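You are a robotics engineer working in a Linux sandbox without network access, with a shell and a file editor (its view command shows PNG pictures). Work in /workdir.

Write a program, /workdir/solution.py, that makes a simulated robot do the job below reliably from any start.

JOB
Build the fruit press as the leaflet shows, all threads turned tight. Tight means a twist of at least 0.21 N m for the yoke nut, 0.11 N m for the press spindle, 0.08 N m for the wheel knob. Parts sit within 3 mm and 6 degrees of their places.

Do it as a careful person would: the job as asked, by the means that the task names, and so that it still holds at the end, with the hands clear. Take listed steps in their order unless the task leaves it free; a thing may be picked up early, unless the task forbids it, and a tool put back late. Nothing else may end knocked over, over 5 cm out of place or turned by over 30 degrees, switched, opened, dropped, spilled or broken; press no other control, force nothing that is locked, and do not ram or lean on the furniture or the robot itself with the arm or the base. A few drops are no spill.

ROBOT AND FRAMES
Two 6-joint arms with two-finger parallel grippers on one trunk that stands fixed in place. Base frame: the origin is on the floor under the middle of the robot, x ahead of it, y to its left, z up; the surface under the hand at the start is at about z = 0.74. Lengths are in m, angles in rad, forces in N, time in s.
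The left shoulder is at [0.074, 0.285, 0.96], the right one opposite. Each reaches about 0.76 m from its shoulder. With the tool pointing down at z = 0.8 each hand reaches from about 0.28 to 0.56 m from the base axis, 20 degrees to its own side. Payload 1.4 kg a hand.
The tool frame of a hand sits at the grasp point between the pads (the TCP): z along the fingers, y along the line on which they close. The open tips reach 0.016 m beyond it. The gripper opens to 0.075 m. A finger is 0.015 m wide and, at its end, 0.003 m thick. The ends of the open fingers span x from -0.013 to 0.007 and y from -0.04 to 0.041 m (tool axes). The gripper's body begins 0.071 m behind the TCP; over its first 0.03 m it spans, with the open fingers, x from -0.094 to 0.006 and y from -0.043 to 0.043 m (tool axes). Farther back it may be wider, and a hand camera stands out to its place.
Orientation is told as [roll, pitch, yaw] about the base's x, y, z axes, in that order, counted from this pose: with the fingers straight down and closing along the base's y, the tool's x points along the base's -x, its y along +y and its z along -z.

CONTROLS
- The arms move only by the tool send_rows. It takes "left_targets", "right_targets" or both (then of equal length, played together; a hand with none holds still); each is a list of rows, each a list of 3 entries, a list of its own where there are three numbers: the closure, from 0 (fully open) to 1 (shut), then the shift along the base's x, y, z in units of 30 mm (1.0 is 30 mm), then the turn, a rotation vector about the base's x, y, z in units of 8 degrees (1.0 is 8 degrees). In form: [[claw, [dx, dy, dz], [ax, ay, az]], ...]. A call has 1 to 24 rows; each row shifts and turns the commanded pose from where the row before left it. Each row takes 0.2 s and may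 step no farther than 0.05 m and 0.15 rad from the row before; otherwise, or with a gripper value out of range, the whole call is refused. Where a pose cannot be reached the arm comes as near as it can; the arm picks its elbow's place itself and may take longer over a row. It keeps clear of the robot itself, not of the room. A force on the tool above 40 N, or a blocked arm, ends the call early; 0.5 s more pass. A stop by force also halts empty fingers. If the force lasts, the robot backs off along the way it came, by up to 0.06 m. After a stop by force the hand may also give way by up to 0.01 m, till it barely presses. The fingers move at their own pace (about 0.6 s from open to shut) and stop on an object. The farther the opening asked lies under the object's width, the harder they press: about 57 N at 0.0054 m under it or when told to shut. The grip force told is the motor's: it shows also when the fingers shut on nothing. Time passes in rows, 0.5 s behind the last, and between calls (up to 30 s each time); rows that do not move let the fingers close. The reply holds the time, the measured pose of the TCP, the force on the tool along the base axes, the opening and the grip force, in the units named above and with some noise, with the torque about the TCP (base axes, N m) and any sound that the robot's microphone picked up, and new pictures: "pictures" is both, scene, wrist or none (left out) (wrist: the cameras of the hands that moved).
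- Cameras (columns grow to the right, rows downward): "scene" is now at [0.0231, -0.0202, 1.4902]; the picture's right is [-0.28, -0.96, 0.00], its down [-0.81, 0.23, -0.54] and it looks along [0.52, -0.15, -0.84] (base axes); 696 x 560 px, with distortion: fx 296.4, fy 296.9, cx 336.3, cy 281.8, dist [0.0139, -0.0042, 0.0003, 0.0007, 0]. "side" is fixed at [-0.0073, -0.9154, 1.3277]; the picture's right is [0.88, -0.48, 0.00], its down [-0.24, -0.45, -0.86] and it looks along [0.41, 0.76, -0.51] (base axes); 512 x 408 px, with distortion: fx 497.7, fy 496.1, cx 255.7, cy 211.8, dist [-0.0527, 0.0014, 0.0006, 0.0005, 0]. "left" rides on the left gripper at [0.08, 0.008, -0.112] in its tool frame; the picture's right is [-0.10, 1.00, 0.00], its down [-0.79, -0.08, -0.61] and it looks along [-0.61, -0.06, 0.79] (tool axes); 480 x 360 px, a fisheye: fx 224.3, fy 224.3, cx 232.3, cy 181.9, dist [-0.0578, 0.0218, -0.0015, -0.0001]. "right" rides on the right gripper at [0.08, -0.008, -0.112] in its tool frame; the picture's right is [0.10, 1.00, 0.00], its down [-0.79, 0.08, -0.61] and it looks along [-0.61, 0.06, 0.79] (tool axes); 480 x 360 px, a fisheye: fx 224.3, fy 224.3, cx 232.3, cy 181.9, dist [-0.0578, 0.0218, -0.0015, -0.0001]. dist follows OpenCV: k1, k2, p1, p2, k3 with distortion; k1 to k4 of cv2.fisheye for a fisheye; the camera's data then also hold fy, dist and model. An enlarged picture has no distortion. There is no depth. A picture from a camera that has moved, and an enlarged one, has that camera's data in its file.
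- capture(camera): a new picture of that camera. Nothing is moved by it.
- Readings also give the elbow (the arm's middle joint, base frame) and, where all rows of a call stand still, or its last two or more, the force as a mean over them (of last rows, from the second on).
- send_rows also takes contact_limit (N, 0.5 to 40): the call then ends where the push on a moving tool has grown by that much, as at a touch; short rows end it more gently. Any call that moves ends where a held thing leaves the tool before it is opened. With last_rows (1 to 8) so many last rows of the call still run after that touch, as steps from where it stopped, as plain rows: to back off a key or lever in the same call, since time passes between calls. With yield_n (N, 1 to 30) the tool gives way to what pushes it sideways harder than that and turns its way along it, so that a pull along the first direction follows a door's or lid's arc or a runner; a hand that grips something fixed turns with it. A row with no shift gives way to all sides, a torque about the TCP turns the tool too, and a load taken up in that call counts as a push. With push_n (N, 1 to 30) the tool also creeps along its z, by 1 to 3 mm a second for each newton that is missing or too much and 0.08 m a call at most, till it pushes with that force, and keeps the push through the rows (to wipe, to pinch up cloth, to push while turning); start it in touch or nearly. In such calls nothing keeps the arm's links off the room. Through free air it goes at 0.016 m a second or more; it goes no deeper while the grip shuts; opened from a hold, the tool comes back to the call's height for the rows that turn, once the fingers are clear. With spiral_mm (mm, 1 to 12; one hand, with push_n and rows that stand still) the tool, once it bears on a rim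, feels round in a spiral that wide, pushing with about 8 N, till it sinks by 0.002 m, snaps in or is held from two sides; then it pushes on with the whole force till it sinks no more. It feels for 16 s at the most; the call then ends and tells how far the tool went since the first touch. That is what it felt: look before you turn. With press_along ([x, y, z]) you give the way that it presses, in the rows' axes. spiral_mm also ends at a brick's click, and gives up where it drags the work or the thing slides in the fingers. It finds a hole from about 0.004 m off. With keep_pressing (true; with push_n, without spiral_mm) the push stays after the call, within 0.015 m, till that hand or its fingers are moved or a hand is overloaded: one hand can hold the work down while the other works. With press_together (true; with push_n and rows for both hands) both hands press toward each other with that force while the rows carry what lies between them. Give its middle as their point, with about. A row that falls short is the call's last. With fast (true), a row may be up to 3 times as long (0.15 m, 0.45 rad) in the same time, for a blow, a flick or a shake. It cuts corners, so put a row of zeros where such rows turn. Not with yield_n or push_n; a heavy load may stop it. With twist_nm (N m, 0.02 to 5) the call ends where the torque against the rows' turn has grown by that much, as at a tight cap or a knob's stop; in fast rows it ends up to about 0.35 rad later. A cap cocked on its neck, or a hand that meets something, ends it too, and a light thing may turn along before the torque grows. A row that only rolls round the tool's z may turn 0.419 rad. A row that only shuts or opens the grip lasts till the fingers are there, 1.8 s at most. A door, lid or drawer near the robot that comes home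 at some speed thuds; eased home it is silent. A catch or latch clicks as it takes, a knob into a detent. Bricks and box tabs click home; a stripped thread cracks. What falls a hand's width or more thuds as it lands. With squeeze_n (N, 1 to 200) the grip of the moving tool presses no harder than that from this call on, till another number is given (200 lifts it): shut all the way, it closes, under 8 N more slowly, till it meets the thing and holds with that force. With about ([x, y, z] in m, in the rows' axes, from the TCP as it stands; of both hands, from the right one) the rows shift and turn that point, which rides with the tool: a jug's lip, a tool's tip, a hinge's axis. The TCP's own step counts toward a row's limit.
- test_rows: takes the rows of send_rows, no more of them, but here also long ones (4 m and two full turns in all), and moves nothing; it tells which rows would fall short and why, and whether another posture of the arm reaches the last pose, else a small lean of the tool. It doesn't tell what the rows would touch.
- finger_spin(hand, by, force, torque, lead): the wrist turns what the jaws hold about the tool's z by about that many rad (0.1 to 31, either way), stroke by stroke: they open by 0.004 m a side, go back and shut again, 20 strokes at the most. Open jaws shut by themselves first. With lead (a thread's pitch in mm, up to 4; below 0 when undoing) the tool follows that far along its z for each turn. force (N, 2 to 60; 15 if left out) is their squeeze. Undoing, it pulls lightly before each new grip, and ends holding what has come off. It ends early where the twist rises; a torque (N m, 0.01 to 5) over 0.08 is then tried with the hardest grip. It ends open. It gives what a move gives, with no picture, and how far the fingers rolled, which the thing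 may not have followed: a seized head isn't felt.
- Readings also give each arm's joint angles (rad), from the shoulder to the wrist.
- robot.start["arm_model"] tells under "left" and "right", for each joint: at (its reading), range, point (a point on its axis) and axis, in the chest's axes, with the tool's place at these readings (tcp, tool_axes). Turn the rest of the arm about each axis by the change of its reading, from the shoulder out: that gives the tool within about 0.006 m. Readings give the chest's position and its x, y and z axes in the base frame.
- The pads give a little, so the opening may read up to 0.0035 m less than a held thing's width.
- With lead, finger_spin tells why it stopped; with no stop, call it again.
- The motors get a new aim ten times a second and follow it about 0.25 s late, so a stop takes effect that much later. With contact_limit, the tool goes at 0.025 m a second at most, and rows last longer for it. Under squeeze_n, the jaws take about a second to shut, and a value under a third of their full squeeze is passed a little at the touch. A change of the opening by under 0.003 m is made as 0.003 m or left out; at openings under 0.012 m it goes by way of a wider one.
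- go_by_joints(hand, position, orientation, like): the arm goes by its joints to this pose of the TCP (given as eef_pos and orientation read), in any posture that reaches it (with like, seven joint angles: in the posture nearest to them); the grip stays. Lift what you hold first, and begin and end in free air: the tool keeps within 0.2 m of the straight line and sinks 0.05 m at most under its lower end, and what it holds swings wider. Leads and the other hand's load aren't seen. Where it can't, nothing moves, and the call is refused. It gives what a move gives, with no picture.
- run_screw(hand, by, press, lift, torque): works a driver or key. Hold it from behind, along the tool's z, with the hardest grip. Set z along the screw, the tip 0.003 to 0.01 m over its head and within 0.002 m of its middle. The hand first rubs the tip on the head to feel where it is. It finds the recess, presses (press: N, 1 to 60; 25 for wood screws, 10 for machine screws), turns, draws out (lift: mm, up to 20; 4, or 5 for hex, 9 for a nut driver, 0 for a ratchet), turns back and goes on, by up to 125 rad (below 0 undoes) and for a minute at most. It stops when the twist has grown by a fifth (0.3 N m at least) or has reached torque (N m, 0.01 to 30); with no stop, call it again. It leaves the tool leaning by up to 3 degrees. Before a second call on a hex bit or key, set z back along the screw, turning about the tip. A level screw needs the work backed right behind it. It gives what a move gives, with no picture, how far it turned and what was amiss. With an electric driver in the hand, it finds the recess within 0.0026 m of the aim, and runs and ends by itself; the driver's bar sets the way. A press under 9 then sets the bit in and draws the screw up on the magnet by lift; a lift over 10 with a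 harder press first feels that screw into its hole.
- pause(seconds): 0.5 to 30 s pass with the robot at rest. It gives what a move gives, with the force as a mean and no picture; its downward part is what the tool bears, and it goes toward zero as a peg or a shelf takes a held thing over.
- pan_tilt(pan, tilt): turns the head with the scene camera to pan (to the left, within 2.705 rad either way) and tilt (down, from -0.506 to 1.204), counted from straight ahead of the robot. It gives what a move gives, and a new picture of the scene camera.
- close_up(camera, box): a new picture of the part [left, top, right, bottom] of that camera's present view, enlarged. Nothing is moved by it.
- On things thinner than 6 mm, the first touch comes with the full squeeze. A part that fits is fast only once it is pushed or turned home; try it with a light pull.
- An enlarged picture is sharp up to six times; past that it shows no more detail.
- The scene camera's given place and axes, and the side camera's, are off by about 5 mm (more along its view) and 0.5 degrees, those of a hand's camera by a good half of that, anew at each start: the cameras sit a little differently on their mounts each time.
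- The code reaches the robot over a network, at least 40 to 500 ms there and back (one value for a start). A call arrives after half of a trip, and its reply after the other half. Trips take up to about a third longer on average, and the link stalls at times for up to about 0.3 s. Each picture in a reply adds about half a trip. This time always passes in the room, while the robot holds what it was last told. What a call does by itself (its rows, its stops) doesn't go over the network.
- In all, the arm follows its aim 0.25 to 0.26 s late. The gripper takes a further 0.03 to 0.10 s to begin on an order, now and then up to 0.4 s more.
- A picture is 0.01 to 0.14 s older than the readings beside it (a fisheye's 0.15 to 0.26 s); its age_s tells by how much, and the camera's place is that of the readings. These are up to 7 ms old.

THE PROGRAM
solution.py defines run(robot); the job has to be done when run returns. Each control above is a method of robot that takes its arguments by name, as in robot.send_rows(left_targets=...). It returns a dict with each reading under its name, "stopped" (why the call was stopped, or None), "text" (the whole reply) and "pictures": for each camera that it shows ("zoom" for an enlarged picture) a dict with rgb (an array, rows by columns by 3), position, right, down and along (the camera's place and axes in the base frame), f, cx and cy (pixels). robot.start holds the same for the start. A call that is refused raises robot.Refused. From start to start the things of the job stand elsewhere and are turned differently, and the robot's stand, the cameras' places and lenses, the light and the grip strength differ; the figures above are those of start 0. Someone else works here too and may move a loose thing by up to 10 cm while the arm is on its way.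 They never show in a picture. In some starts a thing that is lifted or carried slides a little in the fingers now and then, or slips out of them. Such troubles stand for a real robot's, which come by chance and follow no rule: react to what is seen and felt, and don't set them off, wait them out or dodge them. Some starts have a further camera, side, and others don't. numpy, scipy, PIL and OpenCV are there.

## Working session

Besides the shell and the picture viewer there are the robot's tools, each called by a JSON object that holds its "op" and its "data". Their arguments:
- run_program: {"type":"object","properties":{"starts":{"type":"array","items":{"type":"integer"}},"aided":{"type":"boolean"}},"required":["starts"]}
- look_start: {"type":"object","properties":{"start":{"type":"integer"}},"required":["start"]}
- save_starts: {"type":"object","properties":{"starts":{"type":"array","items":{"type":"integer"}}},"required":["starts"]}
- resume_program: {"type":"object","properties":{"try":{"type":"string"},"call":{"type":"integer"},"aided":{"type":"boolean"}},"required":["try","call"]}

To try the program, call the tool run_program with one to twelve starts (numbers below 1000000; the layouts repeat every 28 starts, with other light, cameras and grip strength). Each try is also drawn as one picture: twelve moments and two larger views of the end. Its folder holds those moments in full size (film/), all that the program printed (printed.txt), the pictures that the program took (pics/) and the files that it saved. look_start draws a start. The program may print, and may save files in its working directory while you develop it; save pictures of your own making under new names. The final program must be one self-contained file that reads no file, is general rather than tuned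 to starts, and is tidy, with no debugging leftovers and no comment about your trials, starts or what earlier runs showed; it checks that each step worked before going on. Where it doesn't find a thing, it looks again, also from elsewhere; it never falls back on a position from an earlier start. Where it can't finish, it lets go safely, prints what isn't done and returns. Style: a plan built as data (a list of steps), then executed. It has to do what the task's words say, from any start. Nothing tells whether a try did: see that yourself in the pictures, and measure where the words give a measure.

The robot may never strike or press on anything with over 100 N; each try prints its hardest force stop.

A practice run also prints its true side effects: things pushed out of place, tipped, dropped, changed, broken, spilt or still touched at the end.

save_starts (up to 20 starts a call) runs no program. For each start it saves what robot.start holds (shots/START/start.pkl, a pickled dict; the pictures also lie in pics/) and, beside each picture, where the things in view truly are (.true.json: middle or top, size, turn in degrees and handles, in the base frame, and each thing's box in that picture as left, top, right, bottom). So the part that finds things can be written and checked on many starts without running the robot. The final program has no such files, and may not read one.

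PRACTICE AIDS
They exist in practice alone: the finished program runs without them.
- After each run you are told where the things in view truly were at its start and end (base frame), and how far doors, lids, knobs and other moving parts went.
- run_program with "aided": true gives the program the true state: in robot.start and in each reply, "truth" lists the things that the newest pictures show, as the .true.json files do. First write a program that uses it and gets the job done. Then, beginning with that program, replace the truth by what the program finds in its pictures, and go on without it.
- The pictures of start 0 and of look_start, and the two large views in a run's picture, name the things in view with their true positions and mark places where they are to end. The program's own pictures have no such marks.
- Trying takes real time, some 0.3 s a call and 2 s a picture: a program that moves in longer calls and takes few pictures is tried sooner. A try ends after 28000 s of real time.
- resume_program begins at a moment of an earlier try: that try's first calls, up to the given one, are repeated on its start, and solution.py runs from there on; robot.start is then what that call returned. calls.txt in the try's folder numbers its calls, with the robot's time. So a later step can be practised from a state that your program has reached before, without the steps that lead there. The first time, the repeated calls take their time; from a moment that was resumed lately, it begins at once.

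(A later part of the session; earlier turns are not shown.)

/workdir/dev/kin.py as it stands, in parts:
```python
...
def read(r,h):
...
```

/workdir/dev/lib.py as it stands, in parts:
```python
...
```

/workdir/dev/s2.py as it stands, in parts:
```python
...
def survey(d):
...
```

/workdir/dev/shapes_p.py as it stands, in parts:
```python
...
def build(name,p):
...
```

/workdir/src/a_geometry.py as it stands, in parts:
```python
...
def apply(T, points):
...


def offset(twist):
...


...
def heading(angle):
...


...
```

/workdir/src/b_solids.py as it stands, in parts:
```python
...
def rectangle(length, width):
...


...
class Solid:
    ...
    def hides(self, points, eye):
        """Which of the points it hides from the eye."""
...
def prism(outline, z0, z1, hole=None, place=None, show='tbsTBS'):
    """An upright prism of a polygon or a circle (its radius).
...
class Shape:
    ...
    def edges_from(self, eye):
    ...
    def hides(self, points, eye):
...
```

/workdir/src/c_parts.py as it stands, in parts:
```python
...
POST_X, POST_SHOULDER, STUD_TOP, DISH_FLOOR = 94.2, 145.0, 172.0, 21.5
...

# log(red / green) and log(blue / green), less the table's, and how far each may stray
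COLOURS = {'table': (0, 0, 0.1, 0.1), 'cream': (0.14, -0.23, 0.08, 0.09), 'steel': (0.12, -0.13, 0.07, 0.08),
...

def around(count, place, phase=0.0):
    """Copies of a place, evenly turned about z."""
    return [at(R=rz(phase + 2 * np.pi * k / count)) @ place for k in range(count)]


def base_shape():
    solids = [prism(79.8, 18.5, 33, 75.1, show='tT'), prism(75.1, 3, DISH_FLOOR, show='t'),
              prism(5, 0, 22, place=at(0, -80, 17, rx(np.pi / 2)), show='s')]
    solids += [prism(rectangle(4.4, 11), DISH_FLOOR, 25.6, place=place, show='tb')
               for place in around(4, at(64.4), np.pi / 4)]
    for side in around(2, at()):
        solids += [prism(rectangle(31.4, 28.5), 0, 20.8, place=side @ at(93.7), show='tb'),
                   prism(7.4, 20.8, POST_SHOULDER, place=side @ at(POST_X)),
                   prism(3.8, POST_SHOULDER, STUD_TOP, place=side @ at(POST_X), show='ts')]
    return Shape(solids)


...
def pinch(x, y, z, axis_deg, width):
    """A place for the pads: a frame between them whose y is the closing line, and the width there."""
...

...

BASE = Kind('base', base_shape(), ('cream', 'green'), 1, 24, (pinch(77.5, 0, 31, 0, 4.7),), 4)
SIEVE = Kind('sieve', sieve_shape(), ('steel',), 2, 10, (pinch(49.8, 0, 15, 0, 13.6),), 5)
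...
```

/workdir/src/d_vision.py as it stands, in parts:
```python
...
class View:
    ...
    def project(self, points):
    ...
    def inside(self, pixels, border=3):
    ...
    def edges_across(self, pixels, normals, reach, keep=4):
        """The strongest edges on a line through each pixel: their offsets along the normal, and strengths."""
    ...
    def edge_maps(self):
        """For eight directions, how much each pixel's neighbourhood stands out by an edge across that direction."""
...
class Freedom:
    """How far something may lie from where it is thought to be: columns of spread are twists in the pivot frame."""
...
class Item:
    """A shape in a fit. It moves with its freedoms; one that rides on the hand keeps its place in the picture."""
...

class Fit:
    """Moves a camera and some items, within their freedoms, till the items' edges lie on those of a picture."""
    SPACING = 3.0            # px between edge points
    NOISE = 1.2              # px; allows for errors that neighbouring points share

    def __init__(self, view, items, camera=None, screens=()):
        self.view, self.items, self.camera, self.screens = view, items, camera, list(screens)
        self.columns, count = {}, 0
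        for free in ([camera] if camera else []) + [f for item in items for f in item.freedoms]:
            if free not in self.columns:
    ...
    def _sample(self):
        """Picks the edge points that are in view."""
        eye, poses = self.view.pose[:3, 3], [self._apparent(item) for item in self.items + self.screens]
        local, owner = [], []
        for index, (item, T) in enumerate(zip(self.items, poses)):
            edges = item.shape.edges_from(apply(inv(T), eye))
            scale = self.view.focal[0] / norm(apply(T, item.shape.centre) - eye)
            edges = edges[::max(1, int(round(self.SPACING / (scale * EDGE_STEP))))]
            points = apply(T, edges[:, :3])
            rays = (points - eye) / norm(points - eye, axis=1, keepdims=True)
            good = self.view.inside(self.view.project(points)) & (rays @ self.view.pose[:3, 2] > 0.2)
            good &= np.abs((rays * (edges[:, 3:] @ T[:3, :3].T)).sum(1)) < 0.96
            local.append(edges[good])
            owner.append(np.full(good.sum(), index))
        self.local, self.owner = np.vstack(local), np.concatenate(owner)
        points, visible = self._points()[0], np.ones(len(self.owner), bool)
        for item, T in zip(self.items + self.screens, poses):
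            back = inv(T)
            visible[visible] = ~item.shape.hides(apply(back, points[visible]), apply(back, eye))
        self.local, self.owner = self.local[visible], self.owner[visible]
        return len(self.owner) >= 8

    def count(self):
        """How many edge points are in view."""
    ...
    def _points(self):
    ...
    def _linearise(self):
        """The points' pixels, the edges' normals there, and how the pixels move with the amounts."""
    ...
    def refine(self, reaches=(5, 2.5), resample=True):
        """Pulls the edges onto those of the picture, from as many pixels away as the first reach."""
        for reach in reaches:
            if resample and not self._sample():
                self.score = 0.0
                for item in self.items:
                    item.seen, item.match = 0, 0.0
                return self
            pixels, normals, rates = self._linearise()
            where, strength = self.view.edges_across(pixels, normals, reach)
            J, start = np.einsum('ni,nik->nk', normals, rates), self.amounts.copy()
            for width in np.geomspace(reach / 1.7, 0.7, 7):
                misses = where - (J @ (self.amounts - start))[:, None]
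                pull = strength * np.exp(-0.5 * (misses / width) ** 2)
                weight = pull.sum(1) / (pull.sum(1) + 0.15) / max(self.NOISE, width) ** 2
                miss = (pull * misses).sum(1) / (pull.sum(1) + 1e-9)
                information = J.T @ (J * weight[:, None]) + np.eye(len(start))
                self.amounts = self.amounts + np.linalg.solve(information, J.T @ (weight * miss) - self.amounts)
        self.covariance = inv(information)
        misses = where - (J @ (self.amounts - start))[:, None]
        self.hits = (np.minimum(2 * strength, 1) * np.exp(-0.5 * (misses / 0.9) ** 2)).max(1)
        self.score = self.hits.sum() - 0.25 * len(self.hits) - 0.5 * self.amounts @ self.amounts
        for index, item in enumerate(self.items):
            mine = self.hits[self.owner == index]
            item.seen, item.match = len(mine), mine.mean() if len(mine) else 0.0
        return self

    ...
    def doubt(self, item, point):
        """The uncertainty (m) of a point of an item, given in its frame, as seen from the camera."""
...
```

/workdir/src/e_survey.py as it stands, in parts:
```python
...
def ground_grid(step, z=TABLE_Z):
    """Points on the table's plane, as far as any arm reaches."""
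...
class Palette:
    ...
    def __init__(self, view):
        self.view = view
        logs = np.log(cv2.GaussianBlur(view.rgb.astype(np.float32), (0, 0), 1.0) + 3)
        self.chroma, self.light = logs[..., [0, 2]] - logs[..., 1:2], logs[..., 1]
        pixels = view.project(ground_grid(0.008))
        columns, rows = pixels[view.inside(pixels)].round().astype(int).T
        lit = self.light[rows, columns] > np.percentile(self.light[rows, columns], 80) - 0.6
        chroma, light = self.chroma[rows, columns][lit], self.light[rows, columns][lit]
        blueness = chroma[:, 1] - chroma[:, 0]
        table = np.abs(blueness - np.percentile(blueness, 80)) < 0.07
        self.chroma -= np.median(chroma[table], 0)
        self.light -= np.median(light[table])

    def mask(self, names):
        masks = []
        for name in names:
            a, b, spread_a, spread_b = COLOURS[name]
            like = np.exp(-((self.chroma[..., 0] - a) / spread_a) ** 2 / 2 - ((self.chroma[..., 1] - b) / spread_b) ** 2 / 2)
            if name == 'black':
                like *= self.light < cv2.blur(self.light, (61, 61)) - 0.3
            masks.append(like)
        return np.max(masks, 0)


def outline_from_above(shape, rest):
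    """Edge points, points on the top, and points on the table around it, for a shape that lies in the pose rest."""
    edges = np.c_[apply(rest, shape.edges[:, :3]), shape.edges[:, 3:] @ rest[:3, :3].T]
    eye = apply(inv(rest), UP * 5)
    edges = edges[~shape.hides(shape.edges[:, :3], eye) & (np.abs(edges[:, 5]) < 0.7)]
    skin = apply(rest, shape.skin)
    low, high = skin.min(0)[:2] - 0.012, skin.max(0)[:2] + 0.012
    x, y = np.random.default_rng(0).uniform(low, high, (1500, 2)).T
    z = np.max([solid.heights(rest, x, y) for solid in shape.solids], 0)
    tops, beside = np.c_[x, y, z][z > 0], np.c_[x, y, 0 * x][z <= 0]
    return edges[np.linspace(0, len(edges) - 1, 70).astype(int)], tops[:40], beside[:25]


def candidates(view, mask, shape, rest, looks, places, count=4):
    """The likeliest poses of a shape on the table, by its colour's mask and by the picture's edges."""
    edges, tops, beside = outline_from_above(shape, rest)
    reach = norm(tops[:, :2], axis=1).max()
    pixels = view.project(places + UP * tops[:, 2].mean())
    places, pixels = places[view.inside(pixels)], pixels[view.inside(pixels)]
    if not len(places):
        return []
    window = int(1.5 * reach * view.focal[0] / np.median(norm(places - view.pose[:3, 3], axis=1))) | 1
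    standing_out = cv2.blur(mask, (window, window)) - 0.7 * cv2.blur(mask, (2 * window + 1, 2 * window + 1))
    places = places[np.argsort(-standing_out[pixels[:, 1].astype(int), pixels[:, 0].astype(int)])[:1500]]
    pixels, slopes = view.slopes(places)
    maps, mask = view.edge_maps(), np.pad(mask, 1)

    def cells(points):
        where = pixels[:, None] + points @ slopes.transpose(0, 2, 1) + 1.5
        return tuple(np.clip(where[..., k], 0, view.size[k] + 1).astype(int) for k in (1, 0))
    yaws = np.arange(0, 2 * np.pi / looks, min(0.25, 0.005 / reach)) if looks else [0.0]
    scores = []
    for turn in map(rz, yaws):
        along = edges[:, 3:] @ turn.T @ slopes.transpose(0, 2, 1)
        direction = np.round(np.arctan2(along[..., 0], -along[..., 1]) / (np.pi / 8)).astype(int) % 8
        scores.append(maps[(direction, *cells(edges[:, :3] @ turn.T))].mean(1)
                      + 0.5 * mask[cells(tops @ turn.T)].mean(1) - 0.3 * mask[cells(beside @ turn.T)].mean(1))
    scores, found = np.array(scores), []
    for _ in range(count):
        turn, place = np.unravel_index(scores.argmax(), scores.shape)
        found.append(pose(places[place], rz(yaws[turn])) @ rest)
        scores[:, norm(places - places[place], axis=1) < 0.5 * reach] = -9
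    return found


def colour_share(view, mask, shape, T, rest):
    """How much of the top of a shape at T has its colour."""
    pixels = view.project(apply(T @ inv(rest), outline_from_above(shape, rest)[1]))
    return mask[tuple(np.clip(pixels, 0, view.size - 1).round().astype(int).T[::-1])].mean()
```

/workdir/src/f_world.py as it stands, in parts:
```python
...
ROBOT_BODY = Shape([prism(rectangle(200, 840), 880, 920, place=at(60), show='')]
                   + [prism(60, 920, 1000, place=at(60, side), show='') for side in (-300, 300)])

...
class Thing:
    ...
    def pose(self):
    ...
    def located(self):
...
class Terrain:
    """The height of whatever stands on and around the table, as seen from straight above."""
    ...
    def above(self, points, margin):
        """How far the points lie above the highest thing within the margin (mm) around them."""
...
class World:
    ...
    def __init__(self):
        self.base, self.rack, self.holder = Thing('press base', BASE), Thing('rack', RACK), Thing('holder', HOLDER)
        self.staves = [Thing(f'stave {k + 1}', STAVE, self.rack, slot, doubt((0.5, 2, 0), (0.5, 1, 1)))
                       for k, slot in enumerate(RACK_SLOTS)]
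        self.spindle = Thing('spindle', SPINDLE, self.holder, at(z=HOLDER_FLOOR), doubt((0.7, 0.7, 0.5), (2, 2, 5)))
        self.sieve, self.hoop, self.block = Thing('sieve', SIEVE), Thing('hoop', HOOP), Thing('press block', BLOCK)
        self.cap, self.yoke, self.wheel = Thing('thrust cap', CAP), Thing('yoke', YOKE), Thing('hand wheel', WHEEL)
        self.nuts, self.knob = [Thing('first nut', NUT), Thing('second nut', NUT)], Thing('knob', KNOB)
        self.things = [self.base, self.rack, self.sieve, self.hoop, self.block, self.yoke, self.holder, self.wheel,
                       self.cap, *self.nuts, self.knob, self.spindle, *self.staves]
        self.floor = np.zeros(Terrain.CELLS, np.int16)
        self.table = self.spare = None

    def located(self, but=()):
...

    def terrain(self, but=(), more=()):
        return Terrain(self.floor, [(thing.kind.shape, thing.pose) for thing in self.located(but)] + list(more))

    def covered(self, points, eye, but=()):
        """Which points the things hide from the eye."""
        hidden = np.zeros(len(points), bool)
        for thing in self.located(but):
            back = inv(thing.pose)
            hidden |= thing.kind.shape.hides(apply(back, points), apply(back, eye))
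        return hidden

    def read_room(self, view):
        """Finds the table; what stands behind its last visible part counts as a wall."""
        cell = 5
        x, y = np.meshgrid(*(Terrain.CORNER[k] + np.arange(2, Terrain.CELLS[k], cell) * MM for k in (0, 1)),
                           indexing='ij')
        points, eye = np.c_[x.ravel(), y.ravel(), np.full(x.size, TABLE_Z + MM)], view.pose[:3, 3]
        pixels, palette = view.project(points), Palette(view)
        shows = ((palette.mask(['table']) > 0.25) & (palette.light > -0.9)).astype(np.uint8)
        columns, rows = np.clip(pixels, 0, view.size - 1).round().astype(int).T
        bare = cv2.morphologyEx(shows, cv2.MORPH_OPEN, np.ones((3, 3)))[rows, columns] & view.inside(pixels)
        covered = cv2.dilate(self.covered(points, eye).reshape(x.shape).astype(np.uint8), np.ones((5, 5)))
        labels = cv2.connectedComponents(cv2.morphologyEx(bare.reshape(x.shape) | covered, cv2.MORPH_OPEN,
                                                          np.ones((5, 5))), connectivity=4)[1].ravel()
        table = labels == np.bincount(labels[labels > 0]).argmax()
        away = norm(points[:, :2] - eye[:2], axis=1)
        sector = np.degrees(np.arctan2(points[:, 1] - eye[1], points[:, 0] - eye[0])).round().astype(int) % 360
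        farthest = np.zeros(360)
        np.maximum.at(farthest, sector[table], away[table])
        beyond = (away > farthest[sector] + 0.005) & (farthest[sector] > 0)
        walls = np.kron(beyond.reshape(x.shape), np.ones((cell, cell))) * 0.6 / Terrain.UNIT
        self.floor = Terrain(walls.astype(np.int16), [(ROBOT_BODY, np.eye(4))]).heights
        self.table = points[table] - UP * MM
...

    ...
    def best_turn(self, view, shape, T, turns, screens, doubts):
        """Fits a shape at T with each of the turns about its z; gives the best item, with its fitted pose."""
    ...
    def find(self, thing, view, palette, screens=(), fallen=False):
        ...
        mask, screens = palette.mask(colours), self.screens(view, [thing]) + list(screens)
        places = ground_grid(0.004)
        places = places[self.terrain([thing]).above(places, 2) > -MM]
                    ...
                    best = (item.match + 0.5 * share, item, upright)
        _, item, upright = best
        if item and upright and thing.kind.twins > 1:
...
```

View /workdir/v/a.png

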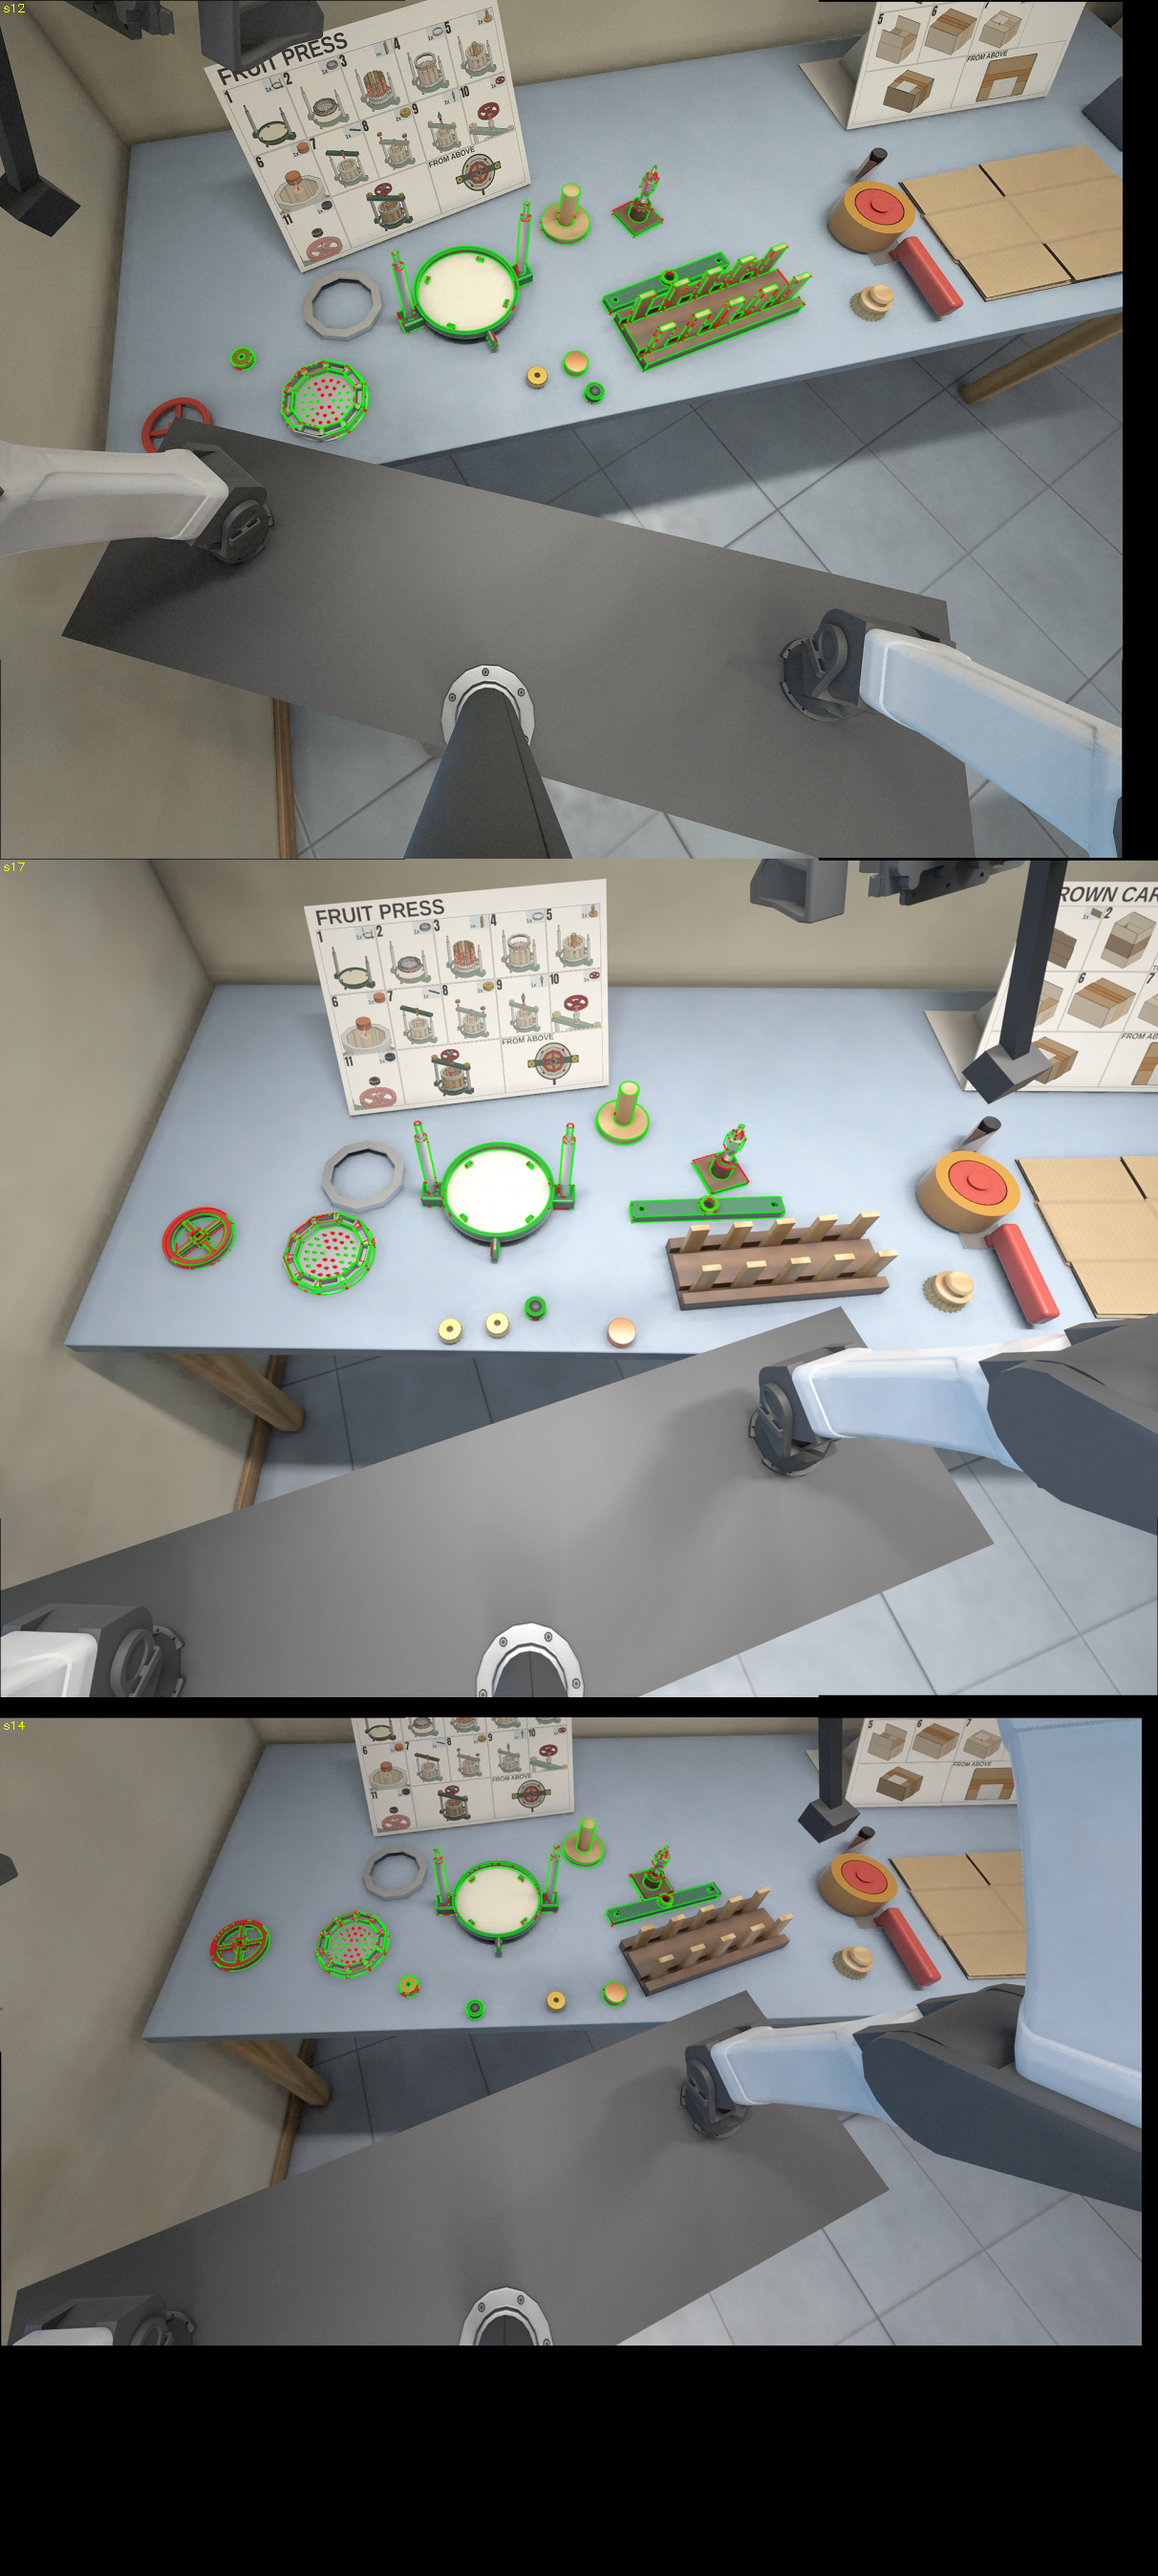

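```bash
cd /workdir/dev && export OMP_NUM_THREADS=1 OPENBLAS_NUM_THREADS=1 && python3 - <<'EOF'
p='/workdir/src/e_survey.py'; s=open(p).read()
a=s.index('    def mask(self, names):'); b=s.index('def outline_from_above')
s=s[:a]+'''    def mask(self, names):
        """How much each pixel is like one of these colours, which bright light may bleach."""
        if not self.masks.keys() >= set(names):
            for name in set(names) - self.masks.keys():
                colour, spread = np.float32(COLOURS[name][:2]), COLOURS[name][2]
                strength = np.clip(self.chroma @ colour / max(colour @ colour, 1e-6), COLOURS[name][3], 1.3)
                stray = ((self.chroma - strength[..., None] * colour) ** 2).sum(2)
                self.masks[name] = np.exp(-0.5 * stray / (spread * (0.5 + 0.5 * strength)) ** 2)
                if name == 'black':
                    self.masks[name] *= self.light < cv2.blur(self.light, (61, 61)) - 0.3
        return np.max([self.masks[name] for name in names], 0)


'''+s[b:]
s=s.replace("        self.view = view\n        logs","        self.masks = {}\n        logs")
a=s.index('def candidates('); b=s.index('def colour_share')
s=s[:a]+'''def candidates(view, mask, shape, rest, looks, places, count=4):
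    """The likeliest poses of a shape on the table, by its colour's mask and by the picture's edges."""
    edges, tops, beside = outline_from_above(shape, rest)
    reach = norm(tops[:, :2], axis=1).max()
    turns = [rz(yaw) for yaw in (np.arange(0, 2 * np.pi / looks, min(0.25, 0.005 / reach)) if looks else [0])]
    places = places[view.inside(view.project(places))]
    if not len(places):
        return []
    maps, mask = view.edge_maps(), np.pad(mask, 1)

    def scores(places, turns, by_edges):
        pixels, slopes = (a.astype(np.float32) for a in view.slopes(places))

        def cells(points):
            where = (slopes.reshape(-1, 3) @ points.T.astype(np.float32)).reshape(len(places), 2, -1) + pixels[..., None]
            return tuple(np.clip(where[:, k] + 1.5, 0, view.size[k] + 1).astype(np.int32) for k in (1, 0))
        rows = []
        for turn in turns:
            rows.append(0.4 * mask[cells(tops @ turn.T)].mean(1) - 0.4 * mask[cells(beside @ turn.T)].mean(1))
            if by_edges:
                along = slopes @ turn @ edges[:, 3:].T
                direction = np.round(np.arctan2(along[:, 0], -along[:, 1]) / (np.pi / 8)).astype(int) % 8
                rows[-1] += maps[(direction, *cells(edges[:, :3] @ turn.T))].mean(1)
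        return np.array(rows)
    places = places[np.argsort(-scores(places, turns[::4], False).max(0))[:500]]
    places = (places[:, None] + np.array(list(itertools.product((-2, 2), (-2, 2), (0,)))) * MM).reshape(-1, 3)
    table, found = scores(places, turns, True), []
    for _ in range(count):
        turn, place = np.unravel_index(table.argmax(), table.shape)
        found.append(pose(places[place], turns[turn]) @ rest)
        table[:, norm(places - places[place], axis=1) < min(0.5 * reach, 0.012)] = -9
    return found


'''+s[b:]
s=s.replace('''def colour_share(view, mask, shape, T, rest):
    """How much of the top of a shape at T has its colour."""
    pixels = view.project(apply(T @ inv(rest), outline_from_above(shape, rest)[1]))
    return mask[tuple(np.clip(pixels, 0, view.size - 1).round().astype(int).T[::-1])].mean()''','''def colour_share(view, mask, shape, T, rest, screens):
    """How much of the visible top of a shape at T has its colour."""
    points = apply(T @ inv(rest), outline_from_above(shape, rest)[1])
    pixels = view.project(points[~hidden(points, view.pose[:3, 3], screens)])
    return mask[tuple(pixels[view.inside(pixels)].round().astype(int).T[::-1])].sum() / max(len(pixels), 10)''')
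s=s.replace("def outline_from_above(shape, rest):","def outline_from_above(shape, rest):")
open(p,'w').write(s)

p='/workdir/src/d_vision.py'; s=open(p).read()
s=s.replace('''class Fit:
''','''def hidden(points, eye, items):
    """Which points the items hide from the eye."""
    behind = np.zeros(len(points), bool)
    for item in items:
        back = inv(item.pose)
        behind[~behind] = item.shape.hides(apply(back, points[~behind]), apply(back, eye))
    return behind


class Fit:
''')
s=s.replace('''        points, visible = self._points()[0], np.ones(len(self.owner), bool)
        for item, T in zip(self.items + self.screens, poses):
            back = inv(T)
            visible[visible] = ~item.shape.hides(apply(back, points[visible]), apply(back, eye))
''','''        visible = ~hidden(self._points()[0], eye, [Item(item.shape, T) for item, T in zip(self.items + self.screens, poses)])
''')
open(p,'w').write(s)

p='/workdir/src/c_parts.py'; s=open(p).read()
a=s.index('# log(red'); b=s.index('def around')
s=s[:a]+'''# log(red / green) and log(blue / green), less the table's; how far they may stray; how pale they may get
COLOURS = {'table': (0, 0, 0.12, 0), 'cream': (0.14, -0.23, 0.07, 0.7), 'steel': (0.12, -0.13, 0.05, 0.8),
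           'green': (-0.42, -0.25, 0.2, 0.5), 'wood': (0.41, -0.52, 0.11, 0.55), 'brown': (0.42, -0.33, 0.12, 0.6),
           'copper': (0.62, -0.55, 0.14, 0.4), 'brass': (0.32, -1.1, 0.17, 0.35), 'red': (1.4, -0.3, 0.3, 0.45),
           'black': (0.1, -0.1, 0.12, 0.7)}


'''+s[b:]
open(p,'w').write(s)

p='/workdir/src/f_world.py'; s=open(p).read()
a=s.index('    def covered('); b=s.index('    def read_room')
s=s[:a]+s[b:]
s=s.replace("covered = cv2.dilate(self.covered(points, eye).reshape(x.shape).astype(np.uint8), np.ones((5, 5)))","covered = hidden(points, eye, [Item(thing.kind.shape, thing.pose) for thing in self.located()])\n        covered = cv2.dilate(covered.reshape(x.shape).astype(np.uint8), np.ones((5, 5)))")
a=s.index('        places = ground_grid(0.004)'); b=s.index('        _, item, upright = best')
s=s[:a]+'''        terrain, places = self.terrain([thing]), ground_grid(0.008)
        places = places[terrain.above(places, 6) > -MM]
        doubts, best = doubt((3, 3, 0), (0, 0, 4)), (0.0, None, None)
        for rest in (np.eye(4), *(thing.kind.rests if fallen else ())):
            upright = rest[2, 2] > 0.99
            for T in candidates(view, mask, shape, rest, looks if upright else 1, places):
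                item = self.best_turn(view, shape, T, [0], screens, doubts)
                share = colour_share(view, mask, shape, item.pose, rest, screens)
                whole = Fit(view, [Item(shape, item.pose)]).count()
                free = np.mean(terrain.above(apply(item.pose, shape.skin), 0) > -2 * MM)
                if DEBUG: print(thing.name,item.pose[:2,3],round(item.match,2),round(share,2),item.seen,whole,round(free,2))
                if item.seen > 0.4 * whole and share > 0.3 and free > 0.85 and item.match + 0.4 * share > best[0]:
                    best = (item.match + 0.4 * share, item, upright)
'''+s[b:]
open(p,'w').write(s)
EOF
echo "DEBUG=os.environ.get('DEBUG')" >> lib.py; sed -i 's/self.floor = np.zeros(Terrain.CELLS, np.int16)/self.floor = np.zeros(Terrain.CELLS, np.int16)/' ../src/f_world.py; DEBUG=1 python3 s2.py 011_start17 011_start12
```

```text
press base [ 0.4912 -0.1391] 0.67 0.64 1006 1006 1.0
press base [ 0.4874 -0.1296] 0.33 0.63 1007 1007 1.0
press base [ 0.4806 -0.1439] 0.24 0.61 995 994 1.0
press base [ 0.4761 -0.1232] 0.25 0.64 1024 1024 1.0
rack [ 0.2679 -0.4645] 0.4 0.95 1844 1850 1.0
rack [ 0.2698 -0.4555] 0.7 0.94 1845 1850 1.0
rack [ 0.2753 -0.4327] 0.44 0.89 1844 1849 1.0
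rack [ 0.2473 -0.4477] 0.22 0.78 1752 1844 1.0
sieve [0.4762 0.1065] 0.53 0.95 1137 1136 1.0
sieve [0.464 0.103] 0.4 0.82 1142 1144 1.0
sieve [0.4877 0.1092] 0.35 0.94 1141 1141 1.0
sieve [0.4669 0.1168] 0.32 0.87 1141 1141 1.0
hoop [0.5865 0.0384] 0.69 0.85 442 442 1.0
hoop [0.5739 0.0422] 0.37 0.4 409 441 0.99
hoop [0.5747 0.0303] 0.32 0.3 434 434 1.0
hoop [0.5625 0.0436] 0.3 0.27 399 442 0.95
press block [ 0.5654 -0.3645] 0.85 0.91 272 272 1.0
press block [ 0.5573 -0.3593] 0.48 0.93 271 271 1.0
press block [ 0.5525 -0.3693] 0.21 0.82 271 271 1.0
press block [ 0.4309 -0.4632] 0.28 0.25 271 271 1.0
yoke [ 0.3787 -0.4144] 0.87 0.92 411 411 1.0
yoke [ 0.3739 -0.4316] 0.58 0.85 404 411 1.0
yoke [ 0.3831 -0.3991] 0.57 0.86 411 411 1.0
yoke [ 0.3862 -0.3881] 0.53 0.8 411 411 1.0
holder [ 0.4336 -0.4667] 0.57 0.86 381 381 1.0
holder [ 0.4251 -0.4648] 0.27 0.76 378 389 1.0
holder [ 0.4321 -0.4734] 0.27 0.75 384 384 1.0
holder [ 0.431  -0.4556] 0.25 0.86 378 384 1.0
hand wheel [0.5556 0.2743] 0.72 0.98 527 527 1.0
hand wheel [0.5464 0.2711] 0.35 0.79 521 521 1.0
hand wheel [0.5641 0.2787] 0.35 0.57 517 518 1.0
hand wheel [0.5497 0.2828] 0.27 0.65 522 522 1.0
thrust cap [ 0.2472 -0.2268] 0.87 0.64 83 83 1.0
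thrust cap [ 0.6161 -0.3983] 0.47 0.0 41 83 1.0
thrust cap [ 0.2473 -0.2268] 0.87 0.64 83 83 1.0
thrust cap [ 0.1717 -0.6703] 0.54 0.44 83 83 1.0
first nut [ 0.305  -0.0819] 0.77 0.95 82 82 1.0
first nut [ 0.3157 -0.0232] 0.76 0.94 81 81 1.0
first nut [ 0.3122 -0.021 ] 0.45 0.78 81 81 1.0
first nut [ 0.3001 -0.0809] 0.43 0.81 82 82 1.0
second nut [ 0.3157 -0.0232] 0.76 0.94 81 81 1.0
second nut [ 0.3122 -0.021 ] 0.45 0.78 81 81 1.0
second nut [ 0.6216 -0.3997] 0.0 0.0 0 82 1.0
second nut [ 0.1599 -0.6336] 0.3 0.67 82 82 1.0
knob [ 0.3125 -0.1351] 0.82 0.87 88 88 1.0
knob [ 0.3081 -0.1334] 0.58 0.92 88 88 1.0
knob [ 0.3133 -0.1404] 0.42 0.64 88 88 1.0
knob [ 0.3104 -0.1307] 0.49 0.77 88 88 1.0
011_start17 9.3 missing [] match 83 94 65 80 91 92 70 69 84 73 73 83 55 83 84 81 80 86 80 82 79 79 79 yaw -109 err [ 3. -7.] 3.0 [array([ 82., 175.]), array([613., 415.])]
press base [0.4704 0.1579] 0.84 0.91 1014 1014 1.0
press base [0.4598 0.1562] 0.4 0.89 1010 1010 1.0
press base [0.4593 0.1665] 0.37 0.86 1007 1007 1.0
press base [0.469 0.147] 0.29 0.93 1006 1006 1.0
rack [ 0.5293 -0.2084] 0.73 0.96 1828 1828 1.0
rack [ 0.5425 -0.2269] 0.41 0.92 1825 1825 1.0
rack [ 0.5103 -0.182 ] 0.38 0.87 1826 1826 1.0
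rack [ 0.5213 -0.1974] 0.42 0.92 1821 1821 1.0
sieve [0.2551 0.3099] 0.67 0.96 1040 1138 1.0
sieve [0.2617 0.2992] 0.34 0.9 1111 1141 1.0
sieve [0.2618 0.3192] 0.36 0.94 1119 1157 1.0
sieve [0.2423 0.3137] 0.36 0.92 924 1141 1.0
hoop [0.5423 0.2554] 0.23 0.43 279 434 0.68
hoop [0.6324 0.1517] 0.22 0.36 249 303 0.84
hoop [0.48   0.3262] 0.18 0.41 395 434 0.66
hoop [ 0.078 -0.478] 0.0 0.0 0 435 0.97
press block [0.6524 0.0345] 0.88 0.92 180 180 1.0
press block [0.6429 0.0342] 0.49 0.93 180 271 1.0
press block [0.6631 0.0348] 0.46 0.8 180 180 1.0
press block [ 0.694  -0.0806] 0.27 0.42 181 181 1.0
yoke [ 0.5721 -0.1424] 0.89 0.9 307 412 1.0
yoke [ 0.5826 -0.1563] 0.5 0.81 299 412 1.0
yoke [ 0.5597 -0.126 ] 0.47 0.82 312 412 1.0
yoke [ 0.5432 -0.1041] 0.39 0.73 327 412 1.0
holder [ 0.6991 -0.0821] 0.59 0.84 255 255 1.0
holder [ 0.7005 -0.0819] 0.51 0.85 252 251 1.0
holder [0.7352 0.1365] 0.23 0.9 259 263 0.85
holder [0.7444 0.1406] 0.25 0.85 257 257 0.8
hand wheel [0.1665 0.493 ] 0.97 0.49 33 518 1.0
hand wheel [ 0.8073 -0.4809] 0.24 0.62 335 333 1.0
hand wheel [ 0.8033 -0.4779] 0.21 0.62 333 333 1.0
hand wheel [ 0.8154 -0.5009] 0.19 0.59 335 336 1.0
thrust cap [ 0.3959 -0.0268] 0.91 0.9 82 82 1.0
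thrust cap [ 0.396  -0.0268] 0.91 0.9 82 82 1.0
thrust cap [ 0.3903 -0.0263] 0.56 0.87 82 82 1.0
thrust cap [ 0.6204 -0.4644] 0.56 0.48 55 55 1.0
first nut [0.3611 0.024 ] 0.71 0.96 82 82 1.0
first nut [0.2887 0.4517] 0.8 0.94 82 82 1.0
first nut [0.3544 0.0254] 0.48 0.83 82 82 1.0
first nut [0.2887 0.4516] 0.79 0.94 82 82 1.0
second nut [0.3611 0.024 ] 0.71 0.96 82 82 1.0
second nut [0.3544 0.0254] 0.48 0.83 82 82 1.0
second nut [0.3694 0.0242] 0.37 0.55 82 82 1.0
second nut [0.72   0.0367] 0.0 0.0 0 55 1.0
knob [ 0.3574 -0.0605] 0.85 0.92 87 87 1.0
knob [ 0.3527 -0.0592] 0.63 0.89 87 87 1.0
knob [ 0.7764 -0.0931] 0.86 0.1 19 58 1.0
knob [ 0.3529 -0.0591] 0.66 0.9 87 88 1.0
011_start12 8.5 missing ['hoop', 'hand wheel'] match 85 93 68 0 89 89 76 0 91 80 73 84 52 78 65 65 59 65 76 71 70 69 77 yaw -50 err [-4. -2.] 2.0 [array([123., 152.]), array([691., 483.])]
```

```bash
cd /workdir/dev && export OMP_NUM_THREADS=1 OPENBLAS_NUM_THREADS=1 && python3 - <<'EOF'
p='/workdir/src/f_world.py'; s=open(p).read()
s=s.replace("terrain, places = self.terrain([thing]), ground_grid(0.008)","terrain, places = self.terrain([thing], walls=False), ground_grid(0.008)")
s=s.replace('''    def terrain(self, but=(), more=()):
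        return Terrain(self.floor, [(thing.kind.shape, thing.pose) for thing in self.located(but)] + list(more))''','''    def terrain(self, but=(), more=(), walls=True):
        return Terrain(self.floor * walls, [(thing.kind.shape, thing.pose) for thing in self.located(but)] + list(more))''')
s=s.replace("& view.inside(pixels)\n        covered","& view.inside(pixels)\n        bare &= ~hidden(points, eye, [Item(ROBOT_BODY, np.eye(4))]) & (points[:, 0] > 0.1)\n        covered")
s=s.replace("[prism(60, 920, 1000, place=at(60, side), show='') for side in (-300, 300)]","[prism(45, 920, 1000, place=at(60, side), show='') for side in (-300, 300)]")
open(p,'w').write(s)
p='/workdir/src/c_parts.py'; s=open(p).read()
s=s.replace('''    solids = [prism(79.8, 18.5, 33, 75.1, show='tT'), prism(75.1, 3, DISH_FLOOR, show='t'),
              prism(5, 0, 22, place=at(0, -80, 17, rx(np.pi / 2)), show='s')]''','''    """Which of its two like sides bears the spout is left open."""
    solids = [prism(79.8, 18.5, 33, 75.1, show='tT'), prism(75.1, 3, DISH_FLOOR, show='t')]''')
s=s.replace('''        solids += [prism(rectangle(31.4, 28.5), 0, 20.8, place=side @ at(93.7), show='tb'),''','''        solids += [prism(5, 0, 22, place=side @ at(0, -80, 17, rx(np.pi / 2)), show=''),
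                   prism(rectangle(31.4, 28.5), 0, 20.8, place=side @ at(93.7), show='tb'),''')
s=s.replace("('cream', 'green'), 1, 24, (pinch(77.5, 0, 31, 0, 4.7),), 4)","('cream', 'green'), 2, 2,\n            tuple(pinch(*77.5 * heading(angle * DEG)[:2], 31, angle, 4.7) for angle in range(30, 151, 10)), 2)")
open(p,'w').write(s)
EOF
cat > dims.py <<'EOF'
from lib import *
def fitdims(build,P,obs,prior=1.5,reaches=(10,7,5,4,3,2,2),show=None):
    """obs: list of (view, T, doubts, screens). fits dims P (dict) and each pose"""
    names=list(P); x0=np.array([P[k] for k in names],float); x=x0.copy(); Ts=[o[1] for o in obs]; A=[np.zeros(6) for o in obs]
    for reach in reaches:
        sh=build(**dict(zip(names,x))); shs=[build(**dict(zip(names,x+d))) for d in np.eye(len(x))*.2]
        n=len(x)+6*len(obs); H=np.zeros((n,n)); g=np.zeros(n); Fs=[]
        for i,(v,T0,dd,scr) in enumerate(obs):
            T=T0@offset(A[i]*dd); it=Item(sh,T,(Freedom(T,np.diag(dd)),)); F=Fit(v,[it],None,scr); F._sample(); px,nm,rates=F._linearise()
            eye=apply(inv(T),v.pose[:3,3]); J=np.zeros((len(px),n)); J[:,len(x)+6*i:len(x)+6*i+6]=np.einsum('ni,nik->nk',nm,rates)
            from scipy.spatial import cKDTree
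            for j,s2 in enumerate(shs):
                E=s2.edges_from(eye); k=cKDTree(E*[1,1,1,.003,.003,.003]).query(F.local*[1,1,1,.003,.003,.003])[1]; d=E[k,:3]-F.local[:,:3]; d-=F.local[:,3:]*(d*F.local[:,3:]).sum(1)[:,None]
                d[norm(d,axis=1)>.35*MM]=0; d[norm(d,axis=1)<.05*MM]=0
                J[:,j]=((v.project(apply(T,F.local[:,:3]+d))-px)*nm).sum(1)/.2
            w,s=v.edges_across(px,nm,reach); pull=s*np.exp(-.5*(w/(reach/1.8))**2); W=pull.sum(1)/(pull.sum(1)+.15); m=(pull*w).sum(1)/(pull.sum(1)+1e-9)
            H+=J.T@(J*W[:,None]); g+=J.T@(W*m); F.hits=(np.minimum(2*s,1)*np.exp(-.5*(w/.9)**2)).max(1); Fs.append(F)
        pr=np.r_[np.full(len(x),1/prior**2),np.ones(6*len(obs))]; cur=np.r_[x-x0,np.concatenate(A)]
        d=np.linalg.solve(H+np.diag(pr),g-pr*cur); x+=d[:len(x)]; A=[a+b for a,b in zip(A,d[len(x):].reshape(-1,6))]
    sd=np.sqrt(np.diag(inv(H+np.diag(pr))))
    print(' '.join(f'{k}={v:.1f}({s:.1f})' for k,v,s in zip(names,x,sd)),[round(F.hits.mean(),2) for F in Fs])
    if show:
        ims=[]
        for F in Fs:
            px=F.view.project(F._points()[0]); c=(px.min(0)+px.max(0))/2; r=(px.max(0)-px.min(0)).max()*.58; k=240/r
            M=np.array([[k,0,240-k*c[0]],[0,k,240-k*c[1]]]); im=cv2.warpAffine((255*(F.view.rgb[...,::-1]/255.)**.6).astype('uint8'),M,(480,480),flags=cv2.INTER_CUBIC)
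            for u,h in zip(px,F.hits): cv2.circle(im,tuple((((u-c)*k+240)*16).astype(int).tolist()),14,(0,255,0) if h>.5 else (255,0,255),-1,cv2.LINE_AA,4)
            ims.append(im)
        while len(ims)%4: ims.append(ims[0]*0)
        cv2.imwrite(show,np.vstack([np.hstack(ims[i:i+4]) for i in range(0,len(ims),4)]))
    return dict(zip(names,x))
EOF
cat > d1.py <<'EOF'
from dims import *
import s2
w,H,F,R=s2.survey('../runs/008_start0'); pickle.dump(({t.name:t.pose for t in w.things},H.error),open('/tmp/w0.pkl','wb'))
ims=[]
for f in ['003_start0/pics/059_zoom','003_start0/pics/060_zoom','003_start0/pics/061_zoom','004_start0/pics/052_zoom','004_start0/pics/039_zoom','004_start0/pics/036_zoom']:
    ims.append(f)
EOF
python3 d1.py; cd ..; python3 - <<'EOF'
import cv2,numpy as np
def crop(f,x,y,r):
    im=cv2.imread('runs/'+f+'.png'); k=320/r; return cv2.warpAffine((255*(im/255.)**.6).astype('uint8'),np.array([[k,0,320-k*x],[0,k,320-k*y]]),(640,640),flags=cv2.INTER_CUBIC)
ims=[crop('004_start0/pics/052_zoom',228,312,100),crop('004_start0/pics/039_zoom',240,260,140),crop('004_start0/pics/036_zoom',245,255,120),crop('003_start0/pics/059_zoom',348,280,348),crop('003_start0/pics/060_zoom',348,280,348),crop('011_start12/pics/005_zoom',365,88,105)]
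cv2.imwrite('v/a.png',np.vstack([np.hstack(ims[:3]),np.hstack(ims[3:])]))
EOF
```

```text
(no output)
```

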